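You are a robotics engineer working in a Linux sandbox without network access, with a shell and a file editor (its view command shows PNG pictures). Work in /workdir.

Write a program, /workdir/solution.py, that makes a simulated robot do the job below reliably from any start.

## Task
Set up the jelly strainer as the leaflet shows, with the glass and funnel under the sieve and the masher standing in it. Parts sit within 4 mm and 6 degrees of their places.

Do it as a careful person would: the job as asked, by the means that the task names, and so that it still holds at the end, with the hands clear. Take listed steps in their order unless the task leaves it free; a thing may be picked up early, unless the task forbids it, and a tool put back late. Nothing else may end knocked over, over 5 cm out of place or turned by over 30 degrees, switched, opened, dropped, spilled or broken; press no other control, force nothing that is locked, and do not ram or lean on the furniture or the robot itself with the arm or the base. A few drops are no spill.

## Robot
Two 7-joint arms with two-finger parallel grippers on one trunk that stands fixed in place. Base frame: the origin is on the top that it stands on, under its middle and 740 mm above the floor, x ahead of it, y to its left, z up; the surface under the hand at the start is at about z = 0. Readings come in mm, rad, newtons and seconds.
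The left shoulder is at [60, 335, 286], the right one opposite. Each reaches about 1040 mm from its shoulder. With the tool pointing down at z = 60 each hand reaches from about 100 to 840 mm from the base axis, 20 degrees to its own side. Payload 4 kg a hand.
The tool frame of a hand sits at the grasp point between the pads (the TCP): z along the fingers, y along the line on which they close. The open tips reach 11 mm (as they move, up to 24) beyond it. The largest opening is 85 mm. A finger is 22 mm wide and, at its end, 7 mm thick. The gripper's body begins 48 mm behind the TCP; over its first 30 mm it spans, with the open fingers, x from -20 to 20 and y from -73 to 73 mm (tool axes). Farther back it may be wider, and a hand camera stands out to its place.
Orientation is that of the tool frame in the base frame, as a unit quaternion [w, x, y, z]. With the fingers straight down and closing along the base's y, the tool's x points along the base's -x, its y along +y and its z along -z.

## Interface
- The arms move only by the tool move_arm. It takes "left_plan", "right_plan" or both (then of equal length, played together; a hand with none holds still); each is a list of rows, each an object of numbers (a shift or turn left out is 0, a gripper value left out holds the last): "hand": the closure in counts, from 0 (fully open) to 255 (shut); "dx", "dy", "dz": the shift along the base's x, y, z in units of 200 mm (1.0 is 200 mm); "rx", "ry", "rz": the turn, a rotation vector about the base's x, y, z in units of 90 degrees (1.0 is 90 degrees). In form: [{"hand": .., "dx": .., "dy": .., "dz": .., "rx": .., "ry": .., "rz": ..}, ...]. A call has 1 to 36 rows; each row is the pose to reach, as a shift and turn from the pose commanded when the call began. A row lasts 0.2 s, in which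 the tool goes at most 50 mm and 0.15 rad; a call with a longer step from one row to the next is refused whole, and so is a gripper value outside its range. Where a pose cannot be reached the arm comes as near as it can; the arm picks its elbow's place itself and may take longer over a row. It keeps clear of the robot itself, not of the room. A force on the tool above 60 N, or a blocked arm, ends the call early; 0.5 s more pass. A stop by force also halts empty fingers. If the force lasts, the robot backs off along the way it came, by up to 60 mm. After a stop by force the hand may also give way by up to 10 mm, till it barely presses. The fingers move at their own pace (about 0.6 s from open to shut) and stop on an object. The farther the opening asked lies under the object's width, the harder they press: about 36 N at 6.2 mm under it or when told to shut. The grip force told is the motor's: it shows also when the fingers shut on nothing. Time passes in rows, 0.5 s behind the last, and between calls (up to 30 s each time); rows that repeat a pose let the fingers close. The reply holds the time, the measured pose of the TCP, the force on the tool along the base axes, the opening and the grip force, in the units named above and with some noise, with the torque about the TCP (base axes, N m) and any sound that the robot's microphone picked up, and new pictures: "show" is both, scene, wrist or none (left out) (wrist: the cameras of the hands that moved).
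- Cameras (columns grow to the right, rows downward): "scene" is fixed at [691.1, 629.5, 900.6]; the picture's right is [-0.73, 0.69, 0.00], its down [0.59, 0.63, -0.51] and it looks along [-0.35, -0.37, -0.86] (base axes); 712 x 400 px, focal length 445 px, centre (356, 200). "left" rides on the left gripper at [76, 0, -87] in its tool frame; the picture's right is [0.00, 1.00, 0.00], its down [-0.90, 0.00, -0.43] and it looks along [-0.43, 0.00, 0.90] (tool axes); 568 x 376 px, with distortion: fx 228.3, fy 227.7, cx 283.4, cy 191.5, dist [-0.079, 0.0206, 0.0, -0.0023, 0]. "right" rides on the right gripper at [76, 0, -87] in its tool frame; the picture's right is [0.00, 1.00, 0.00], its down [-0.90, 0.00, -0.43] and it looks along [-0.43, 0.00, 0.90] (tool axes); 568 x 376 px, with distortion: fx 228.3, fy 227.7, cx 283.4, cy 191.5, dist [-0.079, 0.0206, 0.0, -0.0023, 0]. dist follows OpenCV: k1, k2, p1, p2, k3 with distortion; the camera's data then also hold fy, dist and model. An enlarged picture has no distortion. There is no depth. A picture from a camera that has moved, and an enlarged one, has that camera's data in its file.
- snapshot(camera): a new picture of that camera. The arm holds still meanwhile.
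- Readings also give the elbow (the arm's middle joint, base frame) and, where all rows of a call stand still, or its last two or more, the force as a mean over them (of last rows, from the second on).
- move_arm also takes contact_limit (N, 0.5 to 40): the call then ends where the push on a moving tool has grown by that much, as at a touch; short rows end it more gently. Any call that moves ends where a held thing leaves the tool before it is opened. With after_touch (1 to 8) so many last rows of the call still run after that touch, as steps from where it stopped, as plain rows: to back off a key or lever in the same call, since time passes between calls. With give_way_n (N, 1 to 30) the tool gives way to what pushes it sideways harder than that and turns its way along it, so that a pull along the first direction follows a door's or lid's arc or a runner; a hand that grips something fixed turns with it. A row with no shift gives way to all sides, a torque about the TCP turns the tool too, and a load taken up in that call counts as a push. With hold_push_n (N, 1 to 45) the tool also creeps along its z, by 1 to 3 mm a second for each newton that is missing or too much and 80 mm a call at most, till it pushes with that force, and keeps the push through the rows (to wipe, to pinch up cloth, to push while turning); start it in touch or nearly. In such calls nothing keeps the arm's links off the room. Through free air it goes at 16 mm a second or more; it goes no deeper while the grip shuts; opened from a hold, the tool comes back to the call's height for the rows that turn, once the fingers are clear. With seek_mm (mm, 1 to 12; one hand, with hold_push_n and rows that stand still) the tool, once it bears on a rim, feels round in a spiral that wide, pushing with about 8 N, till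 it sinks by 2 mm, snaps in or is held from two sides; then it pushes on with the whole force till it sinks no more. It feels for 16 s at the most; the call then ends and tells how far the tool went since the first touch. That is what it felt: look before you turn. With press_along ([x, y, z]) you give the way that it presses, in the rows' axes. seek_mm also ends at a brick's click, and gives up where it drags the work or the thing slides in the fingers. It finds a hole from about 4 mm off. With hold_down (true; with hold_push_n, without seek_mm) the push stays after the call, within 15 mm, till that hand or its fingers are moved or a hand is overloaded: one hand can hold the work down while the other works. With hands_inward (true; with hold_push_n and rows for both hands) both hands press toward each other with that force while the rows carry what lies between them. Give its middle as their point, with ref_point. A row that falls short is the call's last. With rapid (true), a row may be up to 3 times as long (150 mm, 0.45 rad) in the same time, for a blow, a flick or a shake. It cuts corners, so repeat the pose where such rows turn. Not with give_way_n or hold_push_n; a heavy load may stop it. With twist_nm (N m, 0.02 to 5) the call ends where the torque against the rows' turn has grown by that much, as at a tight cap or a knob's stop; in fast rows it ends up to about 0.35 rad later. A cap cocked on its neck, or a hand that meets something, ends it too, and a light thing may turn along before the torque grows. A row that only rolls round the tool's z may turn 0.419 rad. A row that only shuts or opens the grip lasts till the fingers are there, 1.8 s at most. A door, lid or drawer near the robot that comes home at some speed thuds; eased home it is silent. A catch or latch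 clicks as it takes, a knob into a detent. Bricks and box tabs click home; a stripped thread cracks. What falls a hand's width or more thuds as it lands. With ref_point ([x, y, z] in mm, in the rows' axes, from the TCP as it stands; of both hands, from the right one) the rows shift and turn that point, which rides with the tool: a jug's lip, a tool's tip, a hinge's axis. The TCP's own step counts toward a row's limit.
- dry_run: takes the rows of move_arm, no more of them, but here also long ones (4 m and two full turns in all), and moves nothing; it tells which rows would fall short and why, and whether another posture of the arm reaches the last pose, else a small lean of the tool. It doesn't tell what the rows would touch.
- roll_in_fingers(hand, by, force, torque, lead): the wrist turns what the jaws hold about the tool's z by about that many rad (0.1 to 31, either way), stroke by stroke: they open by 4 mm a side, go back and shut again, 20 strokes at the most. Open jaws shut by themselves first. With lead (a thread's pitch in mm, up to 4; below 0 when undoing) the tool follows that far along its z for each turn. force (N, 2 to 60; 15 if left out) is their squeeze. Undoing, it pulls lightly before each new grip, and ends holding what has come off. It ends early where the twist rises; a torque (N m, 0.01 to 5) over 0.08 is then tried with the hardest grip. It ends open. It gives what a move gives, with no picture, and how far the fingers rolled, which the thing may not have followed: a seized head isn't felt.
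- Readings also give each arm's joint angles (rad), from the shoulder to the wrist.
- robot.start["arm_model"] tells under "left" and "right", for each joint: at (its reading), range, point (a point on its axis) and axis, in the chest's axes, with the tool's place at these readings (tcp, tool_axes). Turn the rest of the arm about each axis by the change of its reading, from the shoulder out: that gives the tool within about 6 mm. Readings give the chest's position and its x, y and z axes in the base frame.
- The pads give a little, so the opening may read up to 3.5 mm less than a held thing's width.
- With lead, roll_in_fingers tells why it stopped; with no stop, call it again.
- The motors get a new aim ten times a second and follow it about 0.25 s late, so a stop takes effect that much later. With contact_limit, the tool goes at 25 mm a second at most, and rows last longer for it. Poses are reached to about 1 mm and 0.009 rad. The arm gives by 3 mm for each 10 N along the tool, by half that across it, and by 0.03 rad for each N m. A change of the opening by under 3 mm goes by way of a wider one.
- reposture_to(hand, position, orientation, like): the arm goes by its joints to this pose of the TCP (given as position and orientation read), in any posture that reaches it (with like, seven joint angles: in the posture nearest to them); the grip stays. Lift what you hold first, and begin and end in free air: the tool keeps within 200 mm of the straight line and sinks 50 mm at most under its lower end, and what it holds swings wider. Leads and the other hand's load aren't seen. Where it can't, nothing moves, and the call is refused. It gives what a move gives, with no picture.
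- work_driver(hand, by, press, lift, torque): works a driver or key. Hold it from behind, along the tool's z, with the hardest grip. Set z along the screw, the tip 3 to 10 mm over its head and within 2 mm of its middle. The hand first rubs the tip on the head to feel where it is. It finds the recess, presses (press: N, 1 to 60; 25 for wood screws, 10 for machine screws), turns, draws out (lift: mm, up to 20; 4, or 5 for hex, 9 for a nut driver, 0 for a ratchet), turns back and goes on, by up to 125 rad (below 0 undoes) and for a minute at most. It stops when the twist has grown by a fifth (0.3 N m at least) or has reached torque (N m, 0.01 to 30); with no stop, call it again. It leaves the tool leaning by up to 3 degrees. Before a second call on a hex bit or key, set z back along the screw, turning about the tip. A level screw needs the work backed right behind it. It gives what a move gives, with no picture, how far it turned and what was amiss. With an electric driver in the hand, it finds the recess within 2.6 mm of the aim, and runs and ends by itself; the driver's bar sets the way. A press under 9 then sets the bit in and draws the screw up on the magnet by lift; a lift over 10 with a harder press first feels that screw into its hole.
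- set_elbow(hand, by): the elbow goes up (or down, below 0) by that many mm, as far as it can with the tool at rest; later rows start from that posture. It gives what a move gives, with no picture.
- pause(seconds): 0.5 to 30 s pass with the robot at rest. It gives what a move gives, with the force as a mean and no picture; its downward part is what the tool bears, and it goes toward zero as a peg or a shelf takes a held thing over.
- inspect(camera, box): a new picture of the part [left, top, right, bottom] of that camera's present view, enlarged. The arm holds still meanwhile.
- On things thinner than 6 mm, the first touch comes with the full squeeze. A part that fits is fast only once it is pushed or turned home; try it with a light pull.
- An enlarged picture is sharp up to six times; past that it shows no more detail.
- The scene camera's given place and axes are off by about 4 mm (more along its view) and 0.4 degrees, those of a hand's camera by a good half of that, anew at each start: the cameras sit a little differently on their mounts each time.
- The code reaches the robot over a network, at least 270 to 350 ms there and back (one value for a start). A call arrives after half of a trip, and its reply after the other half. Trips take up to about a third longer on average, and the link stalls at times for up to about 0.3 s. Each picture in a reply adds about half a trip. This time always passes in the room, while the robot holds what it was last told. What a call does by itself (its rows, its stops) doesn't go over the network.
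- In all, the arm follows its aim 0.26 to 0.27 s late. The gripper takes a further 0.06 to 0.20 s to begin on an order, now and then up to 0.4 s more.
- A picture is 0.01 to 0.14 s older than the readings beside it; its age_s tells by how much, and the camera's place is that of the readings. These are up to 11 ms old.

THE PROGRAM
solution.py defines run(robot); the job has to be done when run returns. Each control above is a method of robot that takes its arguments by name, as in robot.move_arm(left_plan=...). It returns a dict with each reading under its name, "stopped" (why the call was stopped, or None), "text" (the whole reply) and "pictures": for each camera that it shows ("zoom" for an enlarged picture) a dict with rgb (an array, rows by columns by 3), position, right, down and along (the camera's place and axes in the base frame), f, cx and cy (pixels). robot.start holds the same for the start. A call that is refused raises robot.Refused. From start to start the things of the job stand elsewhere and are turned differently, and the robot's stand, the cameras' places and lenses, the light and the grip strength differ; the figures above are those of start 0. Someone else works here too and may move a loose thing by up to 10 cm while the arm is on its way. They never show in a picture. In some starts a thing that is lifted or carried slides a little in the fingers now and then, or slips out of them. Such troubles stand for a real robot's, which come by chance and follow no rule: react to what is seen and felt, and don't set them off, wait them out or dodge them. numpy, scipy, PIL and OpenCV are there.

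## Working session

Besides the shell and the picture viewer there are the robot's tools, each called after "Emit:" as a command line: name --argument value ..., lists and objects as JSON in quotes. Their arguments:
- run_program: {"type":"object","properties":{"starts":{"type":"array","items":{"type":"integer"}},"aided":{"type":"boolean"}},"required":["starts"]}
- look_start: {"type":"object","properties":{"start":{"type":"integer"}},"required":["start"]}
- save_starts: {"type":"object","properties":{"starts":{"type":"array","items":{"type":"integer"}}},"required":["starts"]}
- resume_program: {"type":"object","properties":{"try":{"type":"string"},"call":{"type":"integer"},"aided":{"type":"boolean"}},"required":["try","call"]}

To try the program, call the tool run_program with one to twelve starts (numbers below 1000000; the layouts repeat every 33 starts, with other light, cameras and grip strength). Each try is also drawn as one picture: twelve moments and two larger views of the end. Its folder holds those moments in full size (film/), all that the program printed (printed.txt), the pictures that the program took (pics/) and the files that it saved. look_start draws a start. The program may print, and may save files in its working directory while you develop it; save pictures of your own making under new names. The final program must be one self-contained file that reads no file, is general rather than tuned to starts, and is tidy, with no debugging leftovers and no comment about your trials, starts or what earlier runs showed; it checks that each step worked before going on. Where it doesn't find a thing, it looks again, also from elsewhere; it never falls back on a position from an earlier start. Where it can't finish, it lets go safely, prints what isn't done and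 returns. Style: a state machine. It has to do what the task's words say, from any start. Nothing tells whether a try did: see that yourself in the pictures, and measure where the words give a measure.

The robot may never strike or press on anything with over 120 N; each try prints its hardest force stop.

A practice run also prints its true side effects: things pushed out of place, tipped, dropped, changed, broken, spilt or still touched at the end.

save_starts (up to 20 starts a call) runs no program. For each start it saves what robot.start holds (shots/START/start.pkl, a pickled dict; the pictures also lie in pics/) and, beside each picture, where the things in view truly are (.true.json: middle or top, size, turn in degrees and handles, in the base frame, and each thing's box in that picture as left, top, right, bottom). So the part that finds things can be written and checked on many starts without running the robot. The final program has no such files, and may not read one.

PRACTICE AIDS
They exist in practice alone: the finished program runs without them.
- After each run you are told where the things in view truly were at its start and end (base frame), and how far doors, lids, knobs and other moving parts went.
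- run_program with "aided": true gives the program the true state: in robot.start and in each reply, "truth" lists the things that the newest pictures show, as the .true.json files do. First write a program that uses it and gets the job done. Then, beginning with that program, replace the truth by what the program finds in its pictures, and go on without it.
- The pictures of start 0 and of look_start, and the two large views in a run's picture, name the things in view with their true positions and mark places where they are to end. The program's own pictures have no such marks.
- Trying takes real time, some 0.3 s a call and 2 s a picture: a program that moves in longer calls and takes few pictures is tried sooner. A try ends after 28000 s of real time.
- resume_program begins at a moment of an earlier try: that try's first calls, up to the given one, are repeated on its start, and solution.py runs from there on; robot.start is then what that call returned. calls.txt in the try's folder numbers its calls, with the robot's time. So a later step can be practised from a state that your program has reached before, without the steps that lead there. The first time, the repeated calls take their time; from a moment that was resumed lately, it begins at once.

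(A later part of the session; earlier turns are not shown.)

```bash
cd /workdir; python - <<'E'
import glob
from PIL import Image
ims=[]
for r in ('048_start256','048_start264'):
    fs=sorted(glob.glob(f'runs/{r}/pics/*.png'))
    print(fs[-9:])
    for f in (fs[-3:] if '256' in r else fs[-9:]):
        im=Image.open(f).convert('RGB'); im.thumbnail((320,320)); ims.append(im)
W=Image.new('RGB',(320*4,320*3))
for i,im in enumerate(ims): W.paste(im,(320*(i%4),320*(i//4)))
W.save('dev/last048.png')
E
```

```text
['runs/048_start256/pics/206_zoom.png', 'runs/048_start256/pics/216_zoom.png', 'runs/048_start256/pics/219_zoom.png', 'runs/048_start256/pics/223_zoom.png', 'runs/048_start256/pics/232_zoom.png', 'runs/048_start256/pics/233_zoom.png', 'runs/048_start256/pics/241_zoom.png', 'runs/048_start256/pics/244_zoom.png', 'runs/048_start256/pics/248_zoom.png']
['runs/048_start264/pics/251_zoom.png', 'runs/048_start264/pics/253_zoom.png', 'runs/048_start264/pics/254_zoom.png', 'runs/048_start264/pics/268_zoom.png', 'runs/048_start264/pics/270_zoom.png', 'runs/048_start264/pics/271_zoom.png', 'runs/048_start264/pics/279_zoom.png', 'runs/048_start264/pics/282_zoom.png', 'runs/048_start264/pics/285_zoom.png']
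```

View /workdir/dev/last048.png

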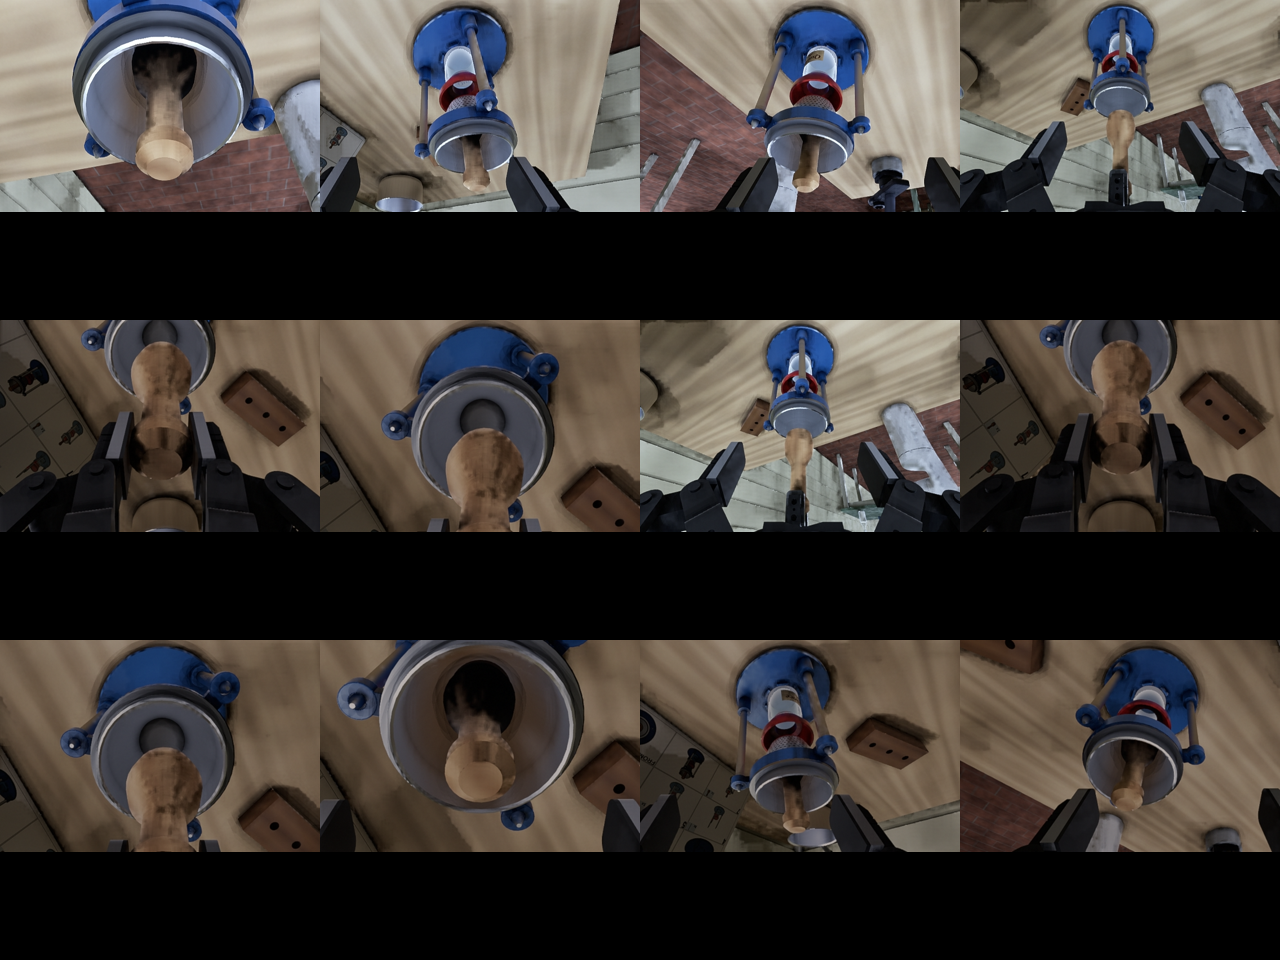

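Emit:
run_program --starts '[266,267,268,269,270,271,272,273,274,275,276,277]'

```text
start 266: the program ran to its end; ended at 425 s after 202 calls; force stops 0; side effects: none; picture: runs/049_start266/film.png
truly, at the start (base frame, mm): strainer foot middle [170.0, 110.0, 24.0], turned -89.0 degrees; strainer leg middle [298.0, 364.0, 107.0], turned -103.0 degrees; strainer leg middle [286.0, 315.0, 107.0], turned -103.0 degrees; strainer leg middle [274.0, 267.0, 107.0], turned -103.0 degrees; jelly glass middle [4.0, 124.0, 39.0], turned 173.0 degrees; jam funnel middle [-41.0, 257.0, 23.0], turned 166.0 degrees; sieve hoop middle [21.0, -155.0, 8.0], turned -73.0 degrees; cone sieve middle [266.0, -255.0, 42.0], turned 4.0 degrees; wooden masher middle [338.0, -51.0, 61.0], turned 150.0 degrees; leaflet middle [511.0, 12.0, 133.0], turned -89.0 degrees; stewing pan middle [480.0, 605.0, 46.0], turned 75.0 degrees; leg block middle [286.0, 315.0, 19.0], turned -103.0 degrees; windfall quince middle [503.0, -326.0, 42.0], turned -90.0 degrees
truly, at the end (base frame, mm): strainer foot middle [170.0, 110.0, 24.0], turned -89.0 degrees; strainer leg middle [136.0, 49.0, 112.0], turned -103.0 degrees; strainer leg middle [134.0, 170.0, 112.0], turned -88.0 degrees; strainer leg middle [240.0, 112.0, 112.0], turned -103.0 degrees; jelly glass middle [171.0, 110.0, 52.0], turned 173.0 degrees; jam funnel middle [170.0, 110.0, 100.0], turned 137.0 degrees; sieve hoop middle [164.0, 121.0, 199.0], turned 31.0 degrees; cone sieve middle [170.0, 111.0, 180.0], turned 5.0 degrees; wooden masher middle [171.0, 110.0, 203.0], turned 150.0 degrees; windfall quince middle [421.0, -411.0, 42.0], turned 10.0 degrees; leg block middle [286.0, 315.0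, 19.0], turned -103.0 degrees; windfall quince middle [503.0, -326.0, 42.0], turned -90.0 degrees; stewing pan middle [480.0, 605.0, 46.0], turned 75.0 degrees
The strainer is set up.

start 267: the program ran to its end; ended at 404 s after 209 calls; force stops 0; side effects: none; picture: runs/049_start267/film.png
truly, at the start (base frame, mm): strainer foot middle [265.0, -291.0, 24.0], turned -84.0 degrees; strainer leg middle [304.0, -43.0, 107.0], turned -87.0 degrees; strainer leg middle [306.0, -93.0, 107.0], turned -87.0 degrees; strainer leg middle [309.0, -143.0, 107.0], turned -87.0 degrees; jelly glass middle [63.0, -105.0, 39.0], turned 119.0 degrees; jam funnel middle [299.0, 58.0, 23.0], turned 83.0 degrees; sieve hoop middle [185.0, -554.0, 8.0], turned 44.0 degrees; cone sieve middle [440.0, -592.0, 42.0], turned 37.0 degrees; wooden masher middle [455.0, -174.0, 61.0], turned -79.0 degrees; stewing pan middle [580.0, 205.0, 46.0], turned 75.0 degrees; leaflet middle [644.0, -267.0, 133.0], turned -96.0 degrees; windfall quince middle [603.0, -726.0, 42.0], turned -90.0 degrees; windfall quince middle [521.0, -811.0, 42.0], turned 10.0 degrees
truly, at the end (base frame, mm): strainer foot middle [265.0, -291.0, 24.0], turned -84.0 degrees; strainer leg middle [237.0, -355.0, 112.0], turned -87.0 degrees; strainer leg middle [223.0, -234.0, 112.0], turned -28.0 degrees; strainer leg middle [334.0, -283.0, 112.0], turned -88.0 degrees; jelly glass middle [265.0, -290.0, 52.0], turned 74.0 degrees; jam funnel middle [264.0, -289.0, 100.0], turned 69.0 degrees; sieve hoop middle [257.0, -281.0, 199.0], turned 36.0 degrees; cone sieve middle [265.0, -291.0, 180.0], turned 38.0 degrees; wooden masher middle [265.0, -290.0, 203.0], turned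 -78.0 degrees; stewing pan middle [580.0, 205.0, 46.0], turned 75.0 degrees
The strainer is set up.

start 268: the program ran to its end; ended at 459 s after 223 calls; force stops 0; side effects: none; picture: runs/049_start268/film.png
truly, at the start (base frame, mm): strainer foot middle [298.0, -90.0, 24.0], turned 6.0 degrees; strainer leg middle [413.0, 164.0, 107.0], turned -116.0 degrees; strainer leg middle [391.0, 119.0, 107.0], turned -116.0 degrees; strainer leg middle [369.0, 74.0, 107.0], turned -116.0 degrees; jelly glass middle [267.0, 59.0, 39.0], turned -81.0 degrees; jam funnel middle [185.0, 217.0, 23.0], turned 46.0 degrees; sieve hoop middle [100.0, -192.0, 8.0], turned -86.0 degrees; cone sieve middle [246.0, -389.0, 42.0], turned 64.0 degrees; wooden masher middle [401.0, -297.0, 61.0], turned 12.0 degrees; leaflet middle [584.0, -174.0, 133.0], turned -89.0 degrees; windfall quince middle [603.0, -526.0, 42.0], turned -90.0 degrees; leg block middle [391.0, 119.0, 19.0], turned -116.0 degrees; windfall quince middle [521.0, -611.0, 42.0], turned 10.0 degrees; windfall quince middle [645.0, -628.0, 37.0], turned -40.0 degrees; stewing pan middle [580.0, 405.0, 46.0], turned 75.0 degrees
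truly, at the end (base frame, mm): strainer foot middle [298.0, -90.0, 24.0], turned 6.0 degrees; strainer leg middle [241.0, -132.0, 112.0], turned -116.0 degrees; strainer leg middle [290.0, -21.0, 112.0], turned -117.0 degrees; strainer leg middle [362.0, -119.0, 112.0], turned -116.0 degrees; jelly glass middle [297.0, -91.0, 52.0], turned -81.0 degrees; jam funnel middle [298.0, -91.0, 100.0], turned 46.0 degrees; sieve hoop middle [310.0, -96.0, 199.0], turned -114.0 degrees; cone sieve middle [297.0, -91.0, 180.0], turned 65.0 degrees; wooden masher middle [297.0, -91.0, 203.0], turned 12.0 degrees; leg block middle [390.0, 119.0, 19.0], turned -116.0 degrees
The strainer is set up.

start 269: the program ran to its end; ended at 463 s after 226 calls; force stops 0; side effects: none; picture: runs/049_start269/film.png
truly, at the start (base frame, mm): strainer foot middle [297.0, 344.0, 24.0], turned 39.0 degrees; strainer leg middle [530.0, 289.0, 107.0], turned -139.0 degrees; strainer leg middle [492.0, 256.0, 107.0], turned -139.0 degrees; strainer leg middle [454.0, 224.0, 107.0], turned -139.0 degrees; jelly glass middle [630.0, 487.0, 39.0], turned 100.0 degrees; jam funnel middle [453.0, 434.0, 23.0], turned -39.0 degrees; sieve hoop middle [141.0, 182.0, 8.0], turned 81.0 degrees; cone sieve middle [285.0, -10.0, 42.0], turned 103.0 degrees; wooden masher middle [491.0, 103.0, 61.0], turned -64.0 degrees; leaflet middle [638.0, 25.0, 133.0], turned -133.0 degrees; leg block middle [492.0, 256.0, 19.0], turned -139.0 degrees; windfall quince middle [338.0, -303.0, 42.0], turned -135.0 degrees; windfall quince middle [219.0, -305.0, 42.0], turned -35.0 degrees
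truly, at the end (base frame, mm): strainer foot middle [297.0, 344.0, 24.0], turned 39.0 degrees; strainer leg middle [272.0, 279.0, 112.0], turned -139.0 degrees; strainer leg middle [253.0, 399.0, 112.0], turned -139.0 degrees; strainer leg middle [366.0, 355.0, 112.0], turned -137.0 degrees; jelly glass middle [297.0, 344.0, 52.0], turned 100.0 degrees; jam funnel middle [297.0, 346.0, 100.0], turned -39.0 degrees; sieve hoop middle [288.0, 355.0, 199.0], turned 39.0 degrees; cone sieve middle [297.0, 345.0, 180.0], turned 103.0 degrees; wooden masher middle [297.0, 344.0, 203.0], turned -64.0 degrees; windfall quince middle [338.0, -303.0, 42.0], turned -135.0 degrees; windfall quince middle [219.0, -305.0, 42.0], turned -35.0 degrees; windfall quince middle [295.0, -405.0, 37.0], turned -85.0 degrees
The strainer is set up.

start 270: the program ran to its end; ended at 574 s after 252 calls; force stops 0; side effects: none; picture: runs/049_start270/film.png
truly, at the start (base frame, mm): strainer foot middle [309.0, 323.0, 24.0], turned -10.0 degrees; strainer leg middle [645.0, 386.0, 107.0], turned -157.0 degrees; strainer leg middle [599.0, 367.0, 107.0], turned -157.0 degrees; strainer leg middle [553.0, 347.0, 107.0], turned -157.0 degrees; jelly glass middle [599.0, 134.0, 39.0], turned 7.0 degrees; jam funnel middle [503.0, 195.0, 23.0], turned 6.0 degrees; sieve hoop middle [111.0, 165.0, 8.0], turned -128.0 degrees; cone sieve middle [332.0, -12.0, 42.0], turned 34.0 degrees; wooden masher middle [428.0, 96.0, 61.0], turned -124.0 degrees; leaflet middle [702.0, -6.0, 133.0], turned -130.0 degrees; leg block middle [599.0, 367.0, 19.0], turned -157.0 degrees; windfall quince middle [338.0, -303.0, 42.0], turned -135.0 degrees
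truly, at the end (base frame, mm): strainer foot middle [309.0, 323.0, 24.0], turned -10.0 degrees; strainer leg middle [243.0, 299.0, 112.0], turned -172.0 degrees; strainer leg middle [321.0, 392.0, 112.0], turned -127.0 degrees; strainer leg middle [362.0, 278.0, 112.0], turned -172.0 degrees; jelly glass middle [309.0, 323.0, 52.0], turned 7.0 degrees; jam funnel middle [309.0, 324.0, 100.0], turned 6.0 degrees; sieve hoop middle [319.0, 315.0, 199.0], turned -130.0 degrees; cone sieve middle [308.0, 323.0, 180.0], turned 6.0 degrees; wooden masher middle [309.0, 324.0, 203.0], turned -124.0 degrees; windfall quince middle [338.0, -303.0, 42.0], turned -135.0 degrees; windfall quince middle [219.0, -305.0, 42.0], turned -35.0 degrees; windfall quince middle [295.0, -405.0, 37.0], turned -85.0 degrees
carry: stopped in row 8 (left hand): the held thing left the tool; the commanded pose is now the measured one
The strainer is set up.

start 271: the program ran to its end; ended at 480 s after 220 calls; force stops 0; side effects: none; picture: runs/049_start271/film.png
truly, at the start (base frame, mm): strainer foot middle [241.0, 59.0, 24.0], turned -89.0 degrees; strainer leg middle [414.0, 294.0, 107.0], turned -95.0 degrees; strainer leg middle [410.0, 244.0, 107.0], turned -95.0 degrees; strainer leg middle [405.0, 194.0, 107.0], turned -95.0 degrees; jelly glass middle [312.0, 198.0, 39.0], turned 0.0 degrees; jam funnel middle [230.0, 332.0, 23.0], turned 51.0 degrees; sieve hoop middle [185.0, -136.0, 8.0], turned 0.0 degrees; cone sieve middle [270.0, -305.0, 42.0], turned 90.0 degrees; wooden masher middle [407.0, -85.0, 61.0], turned 115.0 degrees; leg block middle [410.0, 244.0, 19.0], turned -95.0 degrees; leaflet middle [632.0, 39.0, 133.0], turned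 -96.0 degrees; stewing pan middle [580.0, 555.0, 46.0], turned 75.0 degrees
truly, at the end (base frame, mm): strainer foot middle [241.0, 59.0, 24.0], turned -89.0 degrees; strainer leg middle [207.0, -2.0, 112.0], turned -95.0 degrees; strainer leg middle [205.0, 119.0, 112.0], turned -95.0 degrees; strainer leg middle [311.0, 60.0, 112.0], turned -95.0 degrees; jelly glass middle [241.0, 58.0, 52.0], turned -19.0 degrees; jam funnel middle [241.0, 58.0, 100.0], turned 51.0 degrees; sieve hoop middle [235.0, 69.0, 199.0], turned 31.0 degrees; cone sieve middle [240.0, 59.0, 180.0], turned 90.0 degrees; wooden masher middle [242.0, 59.0, 203.0], turned 115.0 degrees; windfall quince middle [521.0, -461.0, 42.0], turned 10.0 degrees
The strainer is set up.

start 272: the program ran to its end; ended at 563 s after 268 calls; force stops 0; side effects: none; picture: runs/049_start272/film.png
truly, at the start (base frame, mm): strainer foot middle [230.0, -27.0, 24.0], turned -94.0 degrees; strainer leg middle [284.0, 286.0, 107.0], turned -81.0 degrees; strainer leg middle [292.0, 236.0, 107.0], turned -81.0 degrees; strainer leg middle [300.0, 187.0, 107.0], turned -81.0 degrees; jelly glass middle [381.0, -55.0, 39.0], turned -127.0 degrees; jam funnel middle [69.0, 186.0, 23.0], turned -139.0 degrees; sieve hoop middle [212.0, -309.0, 8.0], turned 99.0 degrees; cone sieve middle [417.0, -224.0, 42.0], turned 162.0 degrees; wooden masher middle [451.0, 57.0, 61.0], turned -19.0 degrees; leaflet middle [650.0, -31.0, 133.0], turned -97.0 degrees; leg block middle [292.0, 236.0, 19.0], turned -81.0 degrees; windfall quince middle [603.0, -426.0, 42.0], turned -90.0 degrees; windfall quince middle [521.0, -511.0, 42.0], turned 10.0 degrees; stewing pan middle [580.0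, 505.0, 46.0], turned 75.0 degrees
truly, at the end (base frame, mm): strainer foot middle [230.0, -27.0, 24.0], turned -94.0 degrees; strainer leg middle [191.0, -85.0, 112.0], turned -71.0 degrees; strainer leg middle [200.0, 36.0, 112.0], turned -74.0 degrees; strainer leg middle [300.0, -32.0, 112.0], turned -81.0 degrees; jelly glass middle [230.0, -26.0, 52.0], turned -127.0 degrees; jam funnel middle [230.0, -28.0, 100.0], turned -135.0 degrees; sieve hoop middle [223.0, -38.0, 199.0], turned 146.0 degrees; cone sieve middle [231.0, -28.0, 180.0], turned 163.0 degrees; wooden masher middle [230.0, -29.0, 203.0], turned -15.0 degrees; leg block middle [292.0, 236.0, 19.0], turned -81.0 degrees
grasp: the funnel is not where it was
The strainer is set up.

start 273: the program ran to its end; ended at 507 s after 244 calls; force stops 0; side effects: none; picture: runs/049_start273/film.png
truly, at the start (base frame, mm): strainer foot middle [228.0, 105.0, 24.0], turned -85.0 degrees; strainer leg middle [330.0, 352.0, 107.0], turned -103.0 degrees; strainer leg middle [319.0, 304.0, 107.0], turned -103.0 degrees; strainer leg middle [307.0, 255.0, 107.0], turned -103.0 degrees; jelly glass middle [458.0, 85.0, 39.0], turned 163.0 degrees; jam funnel middle [160.0, 411.0, 23.0], turned 166.0 degrees; sieve hoop middle [148.0, -140.0, 8.0], turned 12.0 degrees; cone sieve middle [293.0, -316.0, 42.0], turned 127.0 degrees; wooden masher middle [287.0, -94.0, 61.0], turned 118.0 degrees; leg block middle [319.0, 304.0, 19.0], turned -103.0 degrees; leaflet middle [651.0, 117.0, 133.0], turned -96.0 degrees; windfall quince middle [603.0, -326.0, 42.0], turned -90.0 degrees; windfall quince middle [521.0, -411.0, 42.0], turned 10.0 degrees
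truly, at the end (base frame, mm): strainer foot middle [228.0, 105.0, 24.0], turned -85.0 degrees; strainer leg middle [199.0, 42.0, 112.0], turned -108.0 degrees; strainer leg middle [188.0, 163.0, 112.0], turned -93.0 degrees; strainer leg middle [298.0, 112.0, 112.0], turned -133.0 degrees; jelly glass middle [228.0, 106.0, 52.0], turned 165.0 degrees; jam funnel middle [229.0, 106.0, 100.0], turned 166.0 degrees; sieve hoop middle [221.0, 116.0, 199.0], turned 35.0 degrees; cone sieve middle [230.0, 106.0, 180.0], turned 126.0 degrees; wooden masher middle [230.0, 105.0, 203.0], turned 118.0 degrees; leg block middle [319.0, 304.0, 19.0], turned -103.0 degrees; windfall quince middle [521.0, -411.0, 42.0], turned 10.0 degrees
approach: the glass is not where it was
The strainer is set up.

start 274: the program ran to its end; ended at 519 s after 247 calls; force stops 0; side effects: none; picture: runs/049_start274/film.png
truly, at the start (base frame, mm): strainer foot middle [251.0, 190.0, 24.0], turned 98.0 degrees; strainer leg middle [444.0, 402.0, 107.0], turned -103.0 degrees; strainer leg middle [432.0, 353.0, 107.0], turned -103.0 degrees; strainer leg middle [421.0, 305.0, 107.0], turned -103.0 degrees; jelly glass middle [202.0, 339.0, 39.0], turned 168.0 degrees; jam funnel middle [126.0, 466.0, 23.0], turned -4.0 degrees; sieve hoop middle [202.0, -87.0, 8.0], turned 151.0 degrees; cone sieve middle [528.0, 9.0, 42.0], turned -77.0 degrees; wooden masher middle [416.0, 77.0, 61.0], turned 105.0 degrees; stewing pan middle [580.0, 705.0, 46.0], turned 75.0 degrees; leg block middle [432.0, 353.0, 19.0], turned -103.0 degrees; leaflet middle [626.0, 309.0, 133.0], turned -86.0 degrees; windfall quince middle [603.0, -226.0, 42.0], turned -90.0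 degrees; windfall quince middle [521.0, -311.0, 42.0], turned 10.0 degrees
truly, at the end (base frame, mm): strainer foot middle [251.0, 190.0, 24.0], turned 98.0 degrees; strainer leg middle [181.0, 181.0, 112.0], turned -103.0 degrees; strainer leg middle [278.0, 255.0, 112.0], turned -103.0 degrees; strainer leg middle [294.0, 135.0, 112.0], turned -88.0 degrees; jelly glass middle [250.0, 190.0, 52.0], turned 146.0 degrees; jam funnel middle [251.0, 190.0, 100.0], turned -20.0 degrees; sieve hoop middle [238.0, 188.0, 199.0], turned 98.0 degrees; cone sieve middle [251.0, 190.0, 180.0], turned -76.0 degrees; wooden masher middle [250.0, 191.0, 203.0], turned 105.0 degrees; windfall quince middle [521.0, -311.0, 42.0], turned 10.0 degrees
approach: the glass is not where it was
The strainer is set up.

start 275: the program ran to its end; ended at 475 s after 225 calls; force stops 0; side effects: none; picture: runs/049_start275/film.png
truly, at the start (base frame, mm): strainer foot middle [212.0, 165.0, 24.0], turned -83.0 degrees; strainer leg middle [378.0, 419.0, 107.0], turned -114.0 degrees; strainer leg middle [358.0, 374.0, 107.0], turned -114.0 degrees; strainer leg middle [337.0, 328.0, 107.0], turned -114.0 degrees; jelly glass middle [239.0, 356.0, 39.0], turned -93.0 degrees; sieve hoop middle [146.0, -102.0, 8.0], turned 168.0 degrees; cone sieve middle [372.0, -77.0, 42.0], turned -168.0 degrees; wooden masher middle [370.0, 213.0, 61.0], turned 32.0 degrees; leg block middle [358.0, 374.0, 19.0], turned -114.0 degrees; stewing pan middle [530.0, 655.0, 46.0], turned 75.0 degrees; leaflet middle [598.0, 204.0, 133.0], turned -96.0 degrees
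truly, at the end (base frame, mm): strainer foot middle [212.0, 165.0, 24.0], turned -83.0 degrees; strainer leg middle [185.0, 100.0, 112.0], turned -114.0 degrees; strainer leg middle [170.0, 221.0, 112.0], turned -54.0 degrees; strainer leg middle [281.0, 174.0, 112.0], turned -144.0 degrees; jelly glass middle [213.0, 165.0, 52.0], turned -92.0 degrees; jam funnel middle [213.0, 164.0, 100.0], turned 56.0 degrees; sieve hoop middle [207.0, 153.0, 199.0], turned 158.0 degrees; cone sieve middle [211.0, 164.0, 180.0], turned -167.0 degrees; wooden masher middle [211.0, 164.0, 203.0], turned 32.0 degrees; windfall quince middle [471.0, -361.0, 42.0], turned 10.0 degrees; windfall quince middle [553.0, -276.0, 42.0], turned -90.0 degrees
The strainer is set up.

start 276: the program ran to its end; ended at 550 s after 267 calls; force stops 0; side effects: none; picture: runs/049_start276/film.png
truly, at the start (base frame, mm): strainer foot middle [277.0, 119.0, 24.0], turned -95.0 degrees; strainer leg middle [368.0, 381.0, 107.0], turned -96.0 degrees; strainer leg middle [363.0, 331.0, 107.0], turned -96.0 degrees; strainer leg middle [358.0, 282.0, 107.0], turned -96.0 degrees; jelly glass middle [205.0, 263.0, 39.0], turned -71.0 degrees; sieve hoop middle [156.0, -116.0, 8.0], turned -85.0 degrees; cone sieve middle [324.0, -226.0, 42.0], turned 152.0 degrees; wooden masher middle [459.0, 228.0, 61.0], turned -67.0 degrees; stewing pan middle [580.0, 605.0, 46.0], turned 75.0 degrees; leaflet middle [646.0, 151.0, 133.0], turned -93.0 degrees; leg block middle [363.0, 331.0, 19.0], turned -96.0 degrees
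truly, at the end (base frame, mm): strainer foot middle [277.0, 119.0, 24.0], turned -95.0 degrees; strainer leg middle [237.0, 61.0, 112.0], turned -96.0 degrees; strainer leg middle [248.0, 182.0, 112.0], turned -96.0 degrees; strainer leg middle [347.0, 112.0, 112.0], turned -96.0 degrees; jelly glass middle [278.0, 119.0, 52.0], turned -70.0 degrees; jam funnel middle [278.0, 119.0, 100.0], turned 98.0 degrees; sieve hoop middle [291.0, 117.0, 199.0], turned -95.0 degrees; cone sieve middle [278.0, 118.0, 180.0], turned 152.0 degrees; wooden masher middle [279.0, 119.0, 203.0], turned -67.0 degrees; leg block middle [363.0, 331.0, 19.0], turned -96.0 degrees; windfall quince middle [521.0, -411.0, 42.0], turned 10.0 degrees
approach: the glass is not where it was
insert: the leg stopped 34 mm short of its seat
The strainer is set up.

start 277: the program ran to its end; ended at 470 s after 225 calls; force stops 0; side effects: none; picture: runs/049_start277/film.png
truly, at the start (base frame, mm): strainer foot middle [357.0, -112.0, 24.0], turned -86.0 degrees; strainer leg middle [340.0, 160.0, 107.0], turned -90.0 degrees; strainer leg middle [340.0, 110.0, 107.0], turned -90.0 degrees; strainer leg middle [340.0, 60.0, 107.0], turned -90.0 degrees; jelly glass middle [433.0, 56.0, 39.0], turned -160.0 degrees; jam funnel middle [220.0, 139.0, 23.0], turned 35.0 degrees; sieve hoop middle [94.0, -177.0, 8.0], turned 97.0 degrees; cone sieve middle [247.0, -353.0, 42.0], turned 116.0 degrees; wooden masher middle [426.0, -280.0, 61.0], turned 87.0 degrees; leg block middle [340.0, 110.0, 19.0], turned -90.0 degrees; windfall quince middle [603.0, -526.0, 42.0], turned -90.0 degrees; windfall quince middle [521.0, -611.0, 42.0], turned 10.0 degrees; windfall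 quince middle [645.0, -628.0, 37.0], turned -40.0 degrees; leaflet middle [623.0, -138.0, 133.0], turned -100.0 degrees
truly, at the end (base frame, mm): strainer foot middle [357.0, -112.0, 24.0], turned -86.0 degrees; strainer leg middle [326.0, -175.0, 112.0], turned -90.0 degrees; strainer leg middle [319.0, -54.0, 112.0], turned -90.0 degrees; strainer leg middle [427.0, -108.0, 112.0], turned -90.0 degrees; jelly glass middle [357.0, -112.0, 52.0], turned -156.0 degrees; jam funnel middle [357.0, -113.0, 100.0], turned 35.0 degrees; sieve hoop middle [352.0, -124.0, 199.0], turned 154.0 degrees; cone sieve middle [359.0, -112.0, 180.0], turned 116.0 degrees; wooden masher middle [358.0, -112.0, 203.0], turned 84.0 degrees; leg block middle [340.0, 110.0, 19.0], turned -90.0 degrees
The strainer is set up.
```

Emit:
run_program --starts '[278,279,280,281,282,283,284,285,286,287,288,289]'

```text
start 278: the program ran to its end; ended at 442 s after 221 calls; force stops 0; side effects: none; picture: runs/050_start278/film.png
truly, at the start (base frame, mm): strainer foot middle [293.0, 324.0, 24.0], turned 15.0 degrees; strainer leg middle [667.0, 329.0, 107.0], turned -166.0 degrees; strainer leg middle [619.0, 317.0, 107.0], turned -166.0 degrees; strainer leg middle [570.0, 305.0, 107.0], turned -166.0 degrees; jelly glass middle [461.0, 475.0, 39.0], turned -131.0 degrees; jam funnel middle [494.0, 210.0, 23.0], turned -176.0 degrees; sieve hoop middle [139.0, 112.0, 8.0], turned 32.0 degrees; cone sieve middle [262.0, -20.0, 42.0], turned 101.0 degrees; wooden masher middle [370.0, 114.0, 61.0], turned 97.0 degrees; leaflet middle [673.0, 1.0, 133.0], turned -136.0 degrees; leg block middle [619.0, 317.0, 19.0], turned -166.0 degrees; windfall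 quince middle [338.0, -303.0, 42.0], turned -135.0 degrees
truly, at the end (base frame, mm): strainer foot middle [293.0, 324.0, 24.0], turned 15.0 degrees; strainer leg middle [244.0, 274.0, 112.0], turned -166.0 degrees; strainer leg middle [275.0, 391.0, 112.0], turned -166.0 degrees; strainer leg middle [361.0, 306.0, 112.0], turned -165.0 degrees; jelly glass middle [293.0, 323.0, 52.0], turned -146.0 degrees; jam funnel middle [293.0, 322.0, 100.0], turned -176.0 degrees; sieve hoop middle [291.0, 336.0, 199.0], turned 16.0 degrees; cone sieve middle [295.0, 323.0, 180.0], turned 103.0 degrees; wooden masher middle [293.0, 325.0, 203.0], turned 97.0 degrees; windfall quince middle [338.0, -303.0, 42.0], turned -135.0 degrees; windfall quince middle [219.0, -305.0, 42.0], turned -35.0 degrees; windfall quince middle [295.0, -405.0, 37.0], turned -85.0 degrees
The strainer is set up.

start 279: the program ran to its end; ended at 475 s after 229 calls; force stops 0; side effects: none; picture: runs/050_start279/film.png
truly, at the start (base frame, mm): strainer foot middle [247.0, 100.0, 24.0], turned -90.0 degrees; strainer leg middle [323.0, 368.0, 107.0], turned -91.0 degrees; strainer leg middle [322.0, 318.0, 107.0], turned -91.0 degrees; strainer leg middle [321.0, 268.0, 107.0], turned -91.0 degrees; jelly glass middle [230.0, 278.0, 39.0], turned 29.0 degrees; jam funnel middle [186.0, 433.0, 23.0], turned 9.0 degrees; sieve hoop middle [233.0, -85.0, 8.0], turned -90.0 degrees; cone sieve middle [387.0, -206.0, 42.0], turned -8.0 degrees; wooden masher middle [255.0, -241.0, 61.0], turned 113.0 degrees; stewing pan middle [580.0, 605.0, 46.0], turned 75.0 degrees; leaflet middle [498.0, 120.0, 133.0], turned -96.0 degrees; leg block middle [322.0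, 318.0, 19.0], turned -91.0 degrees
truly, at the end (base frame, mm): strainer foot middle [247.0, 100.0, 24.0], turned -90.0 degrees; strainer leg middle [212.0, 39.0, 112.0], turned -91.0 degrees; strainer leg middle [212.0, 161.0, 112.0], turned -91.0 degrees; strainer leg middle [317.0, 100.0, 112.0], turned -91.0 degrees; jelly glass middle [246.0, 99.0, 52.0], turned -2.0 degrees; jam funnel middle [246.0, 99.0, 100.0], turned 1.0 degrees; sieve hoop middle [260.0, 100.0, 199.0], turned -90.0 degrees; cone sieve middle [247.0, 101.0, 180.0], turned -8.0 degrees; wooden masher middle [247.0, 100.0, 203.0], turned 113.0 degrees; leg block middle [322.0, 318.0, 19.0], turned -91.0 degrees; windfall quince middle [521.0, -411.0, 42.0], turned 10.0 degrees
The strainer is set up.

start 280: the program ran to its end; ended at 1309 s after 453 calls; force stops 0; side effects: none; picture: runs/050_start280/film.png
truly, at the start (base frame, mm): strainer foot middle [212.0, 92.0, 24.0], turned -93.0 degrees; strainer leg middle [380.0, 353.0, 107.0], turned -86.0 degrees; strainer leg middle [383.0, 303.0, 107.0], turned -86.0 degrees; strainer leg middle [387.0, 253.0, 107.0], turned -86.0 degrees; jelly glass middle [167.0, 267.0, 39.0], turned 141.0 degrees; jam funnel middle [391.0, 136.0, 23.0], turned 64.0 degrees; sieve hoop middle [141.0, -165.0, 8.0], turned 152.0 degrees; cone sieve middle [316.0, -267.0, 42.0], turned -11.0 degrees; wooden masher middle [428.0, -66.0, 61.0], turned 20.0 degrees; leaflet middle [606.0, 210.0, 133.0], turned -94.0 degrees; leg block middle [383.0, 303.0, 19.0], turned -86.0 degrees; stewing pan middle [580.0, 605.0, 46.0], turned 75.0 degrees; windfall quince middle [603.0, -326.0, 42.0], turned -90.0 degrees
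truly, at the end (base frame, mm): strainer foot middle [212.0, 92.0, 24.0], turned -93.0 degrees; strainer leg middle [380.0, 353.0, 107.0], turned -86.0 degrees; strainer leg middle [108.0, 187.0, 6.0], turned -66.0 degrees; strainer leg middle [282.0, 88.0, 112.0], turned -26.0 degrees; jelly glass middle [213.0, 93.0, 52.0], turned 126.0 degrees; jam funnel middle [213.0, 94.0, 100.0], turned 61.0 degrees; sieve hoop middle [141.0, -165.0, 8.0], turned 152.0 degrees; cone sieve middle [316.0, -267.0, 42.0], turned -11.0 degrees; wooden masher middle [428.0, -66.0, 61.0], turned 20.0 degrees; windfall quince middle [521.0, -411.0, 42.0], turned 10.0 degrees; leg block middle [383.0, 303.0, 19.0], turned -86.0 degrees
approach: the funnel is not where it was
carry: stopped in row 10 (left hand): the held thing left the tool; the commanded pose is now the measured one
approach: the leg is not where it was
approach: the leg is not where it was
grasp: the fingers, 0 mm apart, do not hold the leg
examine: the leg is not where it was
examine: the leg is not where it was
examine: the leg is not where it was
grasp: the leg is not where it was
approach: the leg is not where it was
examine: the leg is not where it was
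examine: the leg is not where it was
examine: the leg is not where it was
Not in place: leg, leg, hoop, sieve, masher

start 281: the program ran to its end; ended at 516 s after 242 calls; force stops 0; side effects: none; picture: runs/050_start281/film.png
truly, at the start (base frame, mm): strainer foot middle [395.0, 272.0, 24.0], turned -136.0 degrees; strainer leg middle [638.0, 428.0, 107.0], turned -125.0 degrees; strainer leg middle [609.0, 387.0, 107.0], turned -125.0 degrees; strainer leg middle [580.0, 346.0, 107.0], turned -125.0 degrees; jelly glass middle [524.0, 199.0, 39.0], turned -159.0 degrees; jam funnel middle [405.0, 489.0, 23.0], turned 99.0 degrees; sieve hoop middle [139.0, 131.0, 8.0], turned -110.0 degrees; cone sieve middle [254.0, -20.0, 42.0], turned 59.0 degrees; wooden masher middle [402.0, 30.0, 61.0], turned 154.0 degrees; leaflet middle [620.0, -24.0, 133.0], turned -148.0 degrees; leg block middle [609.0, 387.0, 19.0], turned -125.0 degrees; windfall quince middle [338.0, -303.0, 42.0], turned -135.0 degrees
truly, at the end (base frame, mm): strainer foot middle [395.0, 272.0, 24.0], turned -136.0 degrees; strainer leg middle [444.0, 222.0, 112.0], turned -125.0 degrees; strainer leg middle [327.0, 254.0, 112.0], turned -125.0 degrees; strainer leg middle [414.0, 339.0, 112.0], turned -125.0 degrees; jelly glass middle [396.0, 271.0, 52.0], turned -158.0 degrees; jam funnel middle [396.0, 270.0, 100.0], turned 98.0 degrees; sieve hoop middle [399.0, 284.0, 199.0], turned -16.0 degrees; cone sieve middle [395.0, 272.0, 180.0], turned 58.0 degrees; wooden masher middle [396.0, 272.0, 203.0], turned 154.0 degrees; windfall quince middle [338.0, -303.0, 42.0], turned -135.0 degrees; windfall quince middle [219.0, -305.0, 42.0], turned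 -35.0 degrees; windfall quince middle [295.0, -405.0, 37.0], turned -85.0 degrees
approach: the hoop is not where it was
The strainer is set up.

start 282: the program ran to its end; ended at 476 s after 229 calls; force stops 0; side effects: none; picture: runs/050_start282/film.png
truly, at the start (base frame, mm): strainer foot middle [378.0, 287.0, 24.0], turned -134.0 degrees; strainer leg middle [638.0, 312.0, 107.0], turned -116.0 degrees; strainer leg middle [616.0, 267.0, 107.0], turned -116.0 degrees; strainer leg middle [594.0, 222.0, 107.0], turned -116.0 degrees; jelly glass middle [560.0, 599.0, 39.0], turned 148.0 degrees; jam funnel middle [442.0, 130.0, 23.0], turned -45.0 degrees; sieve hoop middle [176.0, 161.0, 8.0], turned -111.0 degrees; cone sieve middle [386.0, -116.0, 42.0], turned -129.0 degrees; wooden masher middle [327.0, 109.0, 61.0], turned 135.0 degrees; leaflet middle [705.0, 16.0, 133.0], turned -133.0 degrees; windfall quince middle [338.0, -303.0, 42.0], turned -135.0 degrees
truly, at the end (base frame, mm): strainer foot middle [378.0, 287.0, 24.0], turned -134.0 degrees; strainer leg middle [310.0, 268.0, 112.0], turned -116.0 degrees; strainer leg middle [396.0, 355.0, 112.0], turned -116.0 degrees; strainer leg middle [428.0, 238.0, 112.0], turned -116.0 degrees; jelly glass middle [378.0, 287.0, 52.0], turned 148.0 degrees; jam funnel middle [378.0, 287.0, 100.0], turned -45.0 degrees; sieve hoop middle [387.0, 279.0, 199.0], turned -135.0 degrees; cone sieve middle [378.0, 286.0, 180.0], turned -129.0 degrees; wooden masher middle [378.0, 288.0, 203.0], turned 135.0 degrees; windfall quince middle [338.0, -303.0, 42.0], turned -135.0 degrees; windfall quince middle [219.0, -305.0, 42.0], turned -35.0 degrees; windfall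 quince middle [295.0, -405.0, 37.0], turned -85.0 degrees
The strainer is set up.

start 283: the program ran to its end; ended at 545 s after 259 calls; force stops 0; side effects: none; picture: runs/050_start283/film.png
truly, at the start (base frame, mm): strainer foot middle [233.0, 9.0, 24.0], turned -97.0 degrees; strainer leg middle [361.0, 255.0, 107.0], turned -100.0 degrees; strainer leg middle [352.0, 206.0, 107.0], turned -100.0 degrees; strainer leg middle [343.0, 157.0, 107.0], turned -100.0 degrees; jelly glass middle [56.0, 162.0, 39.0], turned 11.0 degrees; jam funnel middle [213.0, 335.0, 23.0], turned -43.0 degrees; sieve hoop middle [207.0, -243.0, 8.0], turned 71.0 degrees; cone sieve middle [425.0, -222.0, 42.0], turned -165.0 degrees; wooden masher middle [446.0, 3.0, 61.0], turned 118.0 degrees; leg block middle [352.0, 206.0, 19.0], turned -100.0 degrees; leaflet middle [617.0, 81.0, 133.0], turned -85.0 degrees; stewing pan middle [580.0, 505.0, 46.0], turned 75.0 degrees; windfall quince middle [603.0, -426.0, 42.0], turned -90.0 degrees
truly, at the end (base frame, mm): strainer foot middle [233.0, 9.0, 24.0], turned -97.0 degrees; strainer leg middle [190.0, -46.0, 112.0], turned -100.0 degrees; strainer leg middle [206.0, 74.0, 112.0], turned -100.0 degrees; strainer leg middle [303.0, 0.0, 112.0], turned -100.0 degrees; jelly glass middle [233.0, 10.0, 52.0], turned 11.0 degrees; jam funnel middle [233.0, 8.0, 100.0], turned -43.0 degrees; sieve hoop middle [229.0, 21.0, 199.0], turned 23.0 degrees; cone sieve middle [233.0, 9.0, 180.0], turned -165.0 degrees; wooden masher middle [233.0, 9.0, 203.0], turned 118.0 degrees; leg block middle [352.0, 206.0, 19.0], turned -100.0 degrees
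approach: the hoop is not where it was
The strainer is set up.

start 284: the program ran to its end; ended at 422 s after 224 calls; force stops 0; side effects: none; picture: runs/050_start284/film.png
truly, at the start (base frame, mm): strainer foot middle [216.0, 300.0, 24.0], turned -87.0 degrees; strainer leg middle [381.0, 594.0, 107.0], turned -121.0 degrees; strainer leg middle [355.0, 551.0, 107.0], turned -121.0 degrees; strainer leg middle [330.0, 508.0, 107.0], turned -121.0 degrees; jelly glass middle [409.0, 361.0, 39.0], turned 158.0 degrees; jam funnel middle [138.0, 509.0, 23.0], turned -163.0 degrees; sieve hoop middle [159.0, 69.0, 8.0], turned -163.0 degrees; cone sieve middle [384.0, 5.0, 42.0], turned -179.0 degrees; wooden masher middle [416.0, 194.0, 61.0], turned -90.0 degrees; leg block middle [356.0, 551.0, 19.0], turned -121.0 degrees; leaflet middle [613.0, 235.0, 133.0], turned -88.0 degrees; stewing pan middle [580.0, 805.0, 46.0], turned 75.0 degrees; windfall quince middle [603.0, -126.0, 42.0], turned -90.0 degrees; windfall quince middle [521.0, -211.0, 42.0], turned 10.0 degrees; windfall quince middle [645.0, -228.0, 37.0], turned -40.0 degrees
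truly, at the end (base frame, mm): strainer foot middle [216.0, 300.0, 24.0], turned -87.0 degrees; strainer leg middle [184.0, 238.0, 112.0], turned -121.0 degrees; strainer leg middle [178.0, 359.0, 112.0], turned -166.0 degrees; strainer leg middle [286.0, 304.0, 112.0], turned -151.0 degrees; jelly glass middle [217.0, 300.0, 52.0], turned -157.0 degrees; jam funnel middle [217.0, 301.0, 100.0], turned -179.0 degrees; sieve hoop middle [211.0, 289.0, 199.0], turned 153.0 degrees; cone sieve middle [217.0, 299.0, 180.0], turned -180.0 degrees; wooden masher middle [217.0, 300.0, 203.0], turned -90.0 degrees; windfall quince middle [521.0, -211.0, 42.0], turned 10.0 degrees
The strainer is set up.

start 285: the program ran to its end; ended at 444 s after 216 calls; force stops 0; side effects: none; picture: runs/050_start285/film.png
truly, at the start (base frame, mm): strainer foot middle [265.0, -62.0, 24.0], turned 90.0 degrees; strainer leg middle [214.0, 256.0, 107.0], turned -87.0 degrees; strainer leg middle [217.0, 206.0, 107.0], turned -87.0 degrees; strainer leg middle [220.0, 156.0, 107.0], turned -87.0 degrees; jelly glass middle [399.0, 163.0, 39.0], turned -140.0 degrees; jam funnel middle [93.0, 186.0, 23.0], turned 176.0 degrees; sieve hoop middle [67.0, -155.0, 8.0], turned -89.0 degrees; cone sieve middle [276.0, -287.0, 42.0], turned -122.0 degrees; wooden masher middle [443.0, -83.0, 61.0], turned 31.0 degrees; leaflet middle [591.0, 44.0, 133.0], turned -89.0 degrees; leg block middle [217.0, 206.0, 19.0], turned -87.0 degrees; stewing pan middle [530.0, 455.0, 46.0], turned 75.0 degrees
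truly, at the end (base frame, mm): strainer foot middle [265.0, -62.0, 24.0], turned 90.0 degrees; strainer leg middle [195.0, -62.0, 112.0], turned -87.0 degrees; strainer leg middle [300.0, -2.0, 112.0], turned -87.0 degrees; strainer leg middle [300.0, -123.0, 112.0], turned -87.0 degrees; jelly glass middle [264.0, -62.0, 52.0], turned -140.0 degrees; jam funnel middle [265.0, -62.0, 100.0], turned 176.0 degrees; sieve hoop middle [272.0, -52.0, 199.0], turned -31.0 degrees; cone sieve middle [264.0, -62.0, 180.0], turned -122.0 degrees; wooden masher middle [264.0, -62.0, 203.0], turned 31.0 degrees; leg block middle [217.0, 206.0, 19.0], turned -87.0 degrees; windfall quince middle [471.0, -561.0, 42.0], turned 10.0 degrees; stewing pan middle [530.0, 455.0, 46.0], turned 75.0 degrees
The strainer is set up.

start 286: the program ran to its end; ended at 428 s after 205 calls; force stops 0; side effects: none; picture: runs/050_start286/film.png
truly, at the start (base frame, mm): strainer foot middle [385.0, 260.0, 24.0], turned -55.0 degrees; strainer leg middle [698.0, 299.0, 107.0], turned -168.0 degrees; strainer leg middle [649.0, 289.0, 107.0], turned -168.0 degrees; strainer leg middle [600.0, 279.0, 107.0], turned -168.0 degrees; jelly glass middle [467.0, 64.0, 39.0], turned -89.0 degrees; jam funnel middle [479.0, 610.0, 23.0], turned -14.0 degrees; sieve hoop middle [130.0, 165.0, 8.0], turned -2.0 degrees; cone sieve middle [219.0, -116.0, 42.0], turned -148.0 degrees; wooden masher middle [294.0, 14.0, 61.0], turned -91.0 degrees; leg block middle [649.0, 289.0, 19.0], turned -168.0 degrees; leaflet middle [683.0, 6.0, 133.0], turned -128.0 degrees; windfall quince middle [338.0, -303.0, 42.0], turned -135.0 degrees
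truly, at the end (base frame, mm): strainer foot middle [385.0, 260.0, 24.0], turned -55.0 degrees; strainer leg middle [392.0, 190.0, 112.0], turned -168.0 degrees; strainer leg middle [322.0, 290.0, 112.0], turned -168.0 degrees; strainer leg middle [443.0, 300.0, 112.0], turned -168.0 degrees; jelly glass middle [386.0, 259.0, 52.0], turned -89.0 degrees; jam funnel middle [386.0, 261.0, 100.0], turned -14.0 degrees; sieve hoop middle [397.0, 267.0, 199.0], turned -55.0 degrees; cone sieve middle [385.0, 260.0, 180.0], turned -148.0 degrees; wooden masher middle [387.0, 261.0, 203.0], turned -91.0 degrees; windfall quince middle [338.0, -303.0, 42.0], turned -135.0 degrees; windfall quince middle [219.0, -305.0, 42.0], turned -35.0 degrees; windfall quince middle [295.0, -405.0, 37.0], turned -85.0 degrees
The strainer is set up.

start 287: the program ran to its end; ended at 469 s after 229 calls; force stops 0; side effects: none; picture: runs/050_start287/film.png
truly, at the start (base frame, mm): strainer foot middle [233.0, -41.0, 24.0], turned -87.0 degrees; strainer leg middle [326.0, 199.0, 107.0], turned -56.0 degrees; strainer leg middle [354.0, 157.0, 107.0], turned -56.0 degrees; strainer leg middle [381.0, 116.0, 107.0], turned -56.0 degrees; jelly glass middle [437.0, -79.0, 39.0], turned -50.0 degrees; jam funnel middle [41.0, 221.0, 23.0], turned 176.0 degrees; sieve hoop middle [239.0, -227.0, 8.0], turned -95.0 degrees; cone sieve middle [199.0, -462.0, 42.0], turned 96.0 degrees; wooden masher middle [393.0, -378.0, 61.0], turned -61.0 degrees; leaflet middle [651.0, -18.0, 133.0], turned -76.0 degrees; leg block middle [354.0, 157.0, 19.0], turned -56.0 degrees
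truly, at the end (base frame, mm): strainer foot middle [233.0, -41.0, 24.0], turned -87.0 degrees; strainer leg middle [201.0, -104.0, 112.0], turned -57.0 degrees; strainer leg middle [195.0, 17.0, 112.0], turned -56.0 degrees; strainer leg middle [303.0, -38.0, 112.0], turned -26.0 degrees; jelly glass middle [233.0, -41.0, 52.0], turned -50.0 degrees; jam funnel middle [233.0, -40.0, 100.0], turned 145.0 degrees; sieve hoop middle [246.0, -42.0, 199.0], turned -87.0 degrees; cone sieve middle [233.0, -42.0, 180.0], turned 95.0 degrees; wooden masher middle [234.0, -42.0, 203.0], turned -61.0 degrees; leg block middle [354.0, 157.0, 19.0], turned -56.0 degrees
The strainer is set up.

start 288: the program ran to its end; ended at 470 s after 232 calls; force stops 0; side effects: none; picture: runs/050_start288/film.png
truly, at the start (base frame, mm): strainer foot middle [376.0, 2.0, 24.0], turned -85.0 degrees; strainer leg middle [263.0, 245.0, 107.0], turned -80.0 degrees; strainer leg middle [271.0, 196.0, 107.0], turned -80.0 degrees; strainer leg middle [280.0, 146.0, 107.0], turned -80.0 degrees; jelly glass middle [149.0, 70.0, 39.0], turned 119.0 degrees; jam funnel middle [34.0, 200.0, 23.0], turned 11.0 degrees; sieve hoop middle [133.0, -135.0, 8.0], turned 7.0 degrees; cone sieve middle [303.0, -324.0, 42.0], turned -45.0 degrees; wooden masher middle [367.0, -146.0, 61.0], turned -149.0 degrees; leg block middle [271.0, 196.0, 19.0], turned -80.0 degrees; leaflet middle [623.0, -102.0, 133.0], turned -94.0 degrees; stewing pan middle [580.0, 505.0, 46.0], turned 75.0 degrees; windfall quince middle [603.0, -426.0, 42.0], turned -90.0 degrees
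truly, at the end (base frame, mm): strainer foot middle [376.0, 2.0, 24.0], turned -85.0 degrees; strainer leg middle [346.0, -61.0, 112.0], turned -81.0 degrees; strainer leg middle [335.0, 59.0, 112.0], turned -80.0 degrees; strainer leg middle [445.0, 8.0, 112.0], turned -80.0 degrees; jelly glass middle [374.0, 2.0, 52.0], turned 121.0 degrees; jam funnel middle [374.0, 1.0, 100.0], turned -31.0 degrees; sieve hoop middle [369.0, 12.0, 199.0], turned 35.0 degrees; cone sieve middle [376.0, 4.0, 180.0], turned -44.0 degrees; wooden masher middle [375.0, 4.0, 203.0], turned -149.0 degrees; leg block middle [271.0, 196.0, 19.0], turned -80.0 degrees
The strainer is set up.

start 289: the program ran to its end; ended at 683 s after 302 calls; force stops 0; side effects: none; picture: runs/050_start289/film.png
truly, at the start (base frame, mm): strainer foot middle [330.0, 306.0, 24.0], turned -136.0 degrees; strainer leg middle [647.0, 402.0, 107.0], turned -143.0 degrees; strainer leg middle [607.0, 372.0, 107.0], turned -143.0 degrees; strainer leg middle [568.0, 342.0, 107.0], turned -143.0 degrees; jelly glass middle [347.0, 493.0, 39.0], turned 150.0 degrees; jam funnel middle [454.0, 541.0, 23.0], turned 89.0 degrees; sieve hoop middle [261.0, 119.0, 8.0], turned 43.0 degrees; cone sieve middle [194.0, -74.0, 42.0], turned -63.0 degrees; wooden masher middle [179.0, 233.0, 61.0], turned -131.0 degrees; leaflet middle [597.0, -45.0, 133.0], turned -132.0 degrees; leg block middle [607.0, 372.0, 19.0], turned -143.0 degrees; windfall quince middle [338.0, -303.0, 42.0], turned -135.0 degrees
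truly, at the end (base frame, mm): strainer foot middle [330.0, 306.0, 24.0], turned -136.0 degrees; strainer leg middle [262.0, 289.0, 112.0], turned -143.0 degrees; strainer leg middle [348.0, 373.0, 112.0], turned 35.0 degrees; strainer leg middle [378.0, 256.0, 112.0], turned -143.0 degrees; jelly glass middle [330.0, 306.0, 52.0], turned 151.0 degrees; jam funnel middle [331.0, 305.0, 100.0], turned 89.0 degrees; sieve hoop middle [333.0, 319.0, 199.0], turned -15.0 degrees; cone sieve middle [330.0, 306.0, 180.0], turned -60.0 degrees; wooden masher middle [329.0, 306.0, 203.0], turned -138.0 degrees; windfall quince middle [338.0, -303.0, 42.0], turned -135.0 degrees; windfall quince middle [219.0, -305.0, 42.0], turned -35.0 degrees; windfall quince middle [295.0, -405.0, 37.0], turned -85.0 degrees
carry: stopped in row 10 (left hand): the held thing left the tool; the commanded pose is now the measured one
lay_down: the leg had to be put down for now
The strainer is set up.
```

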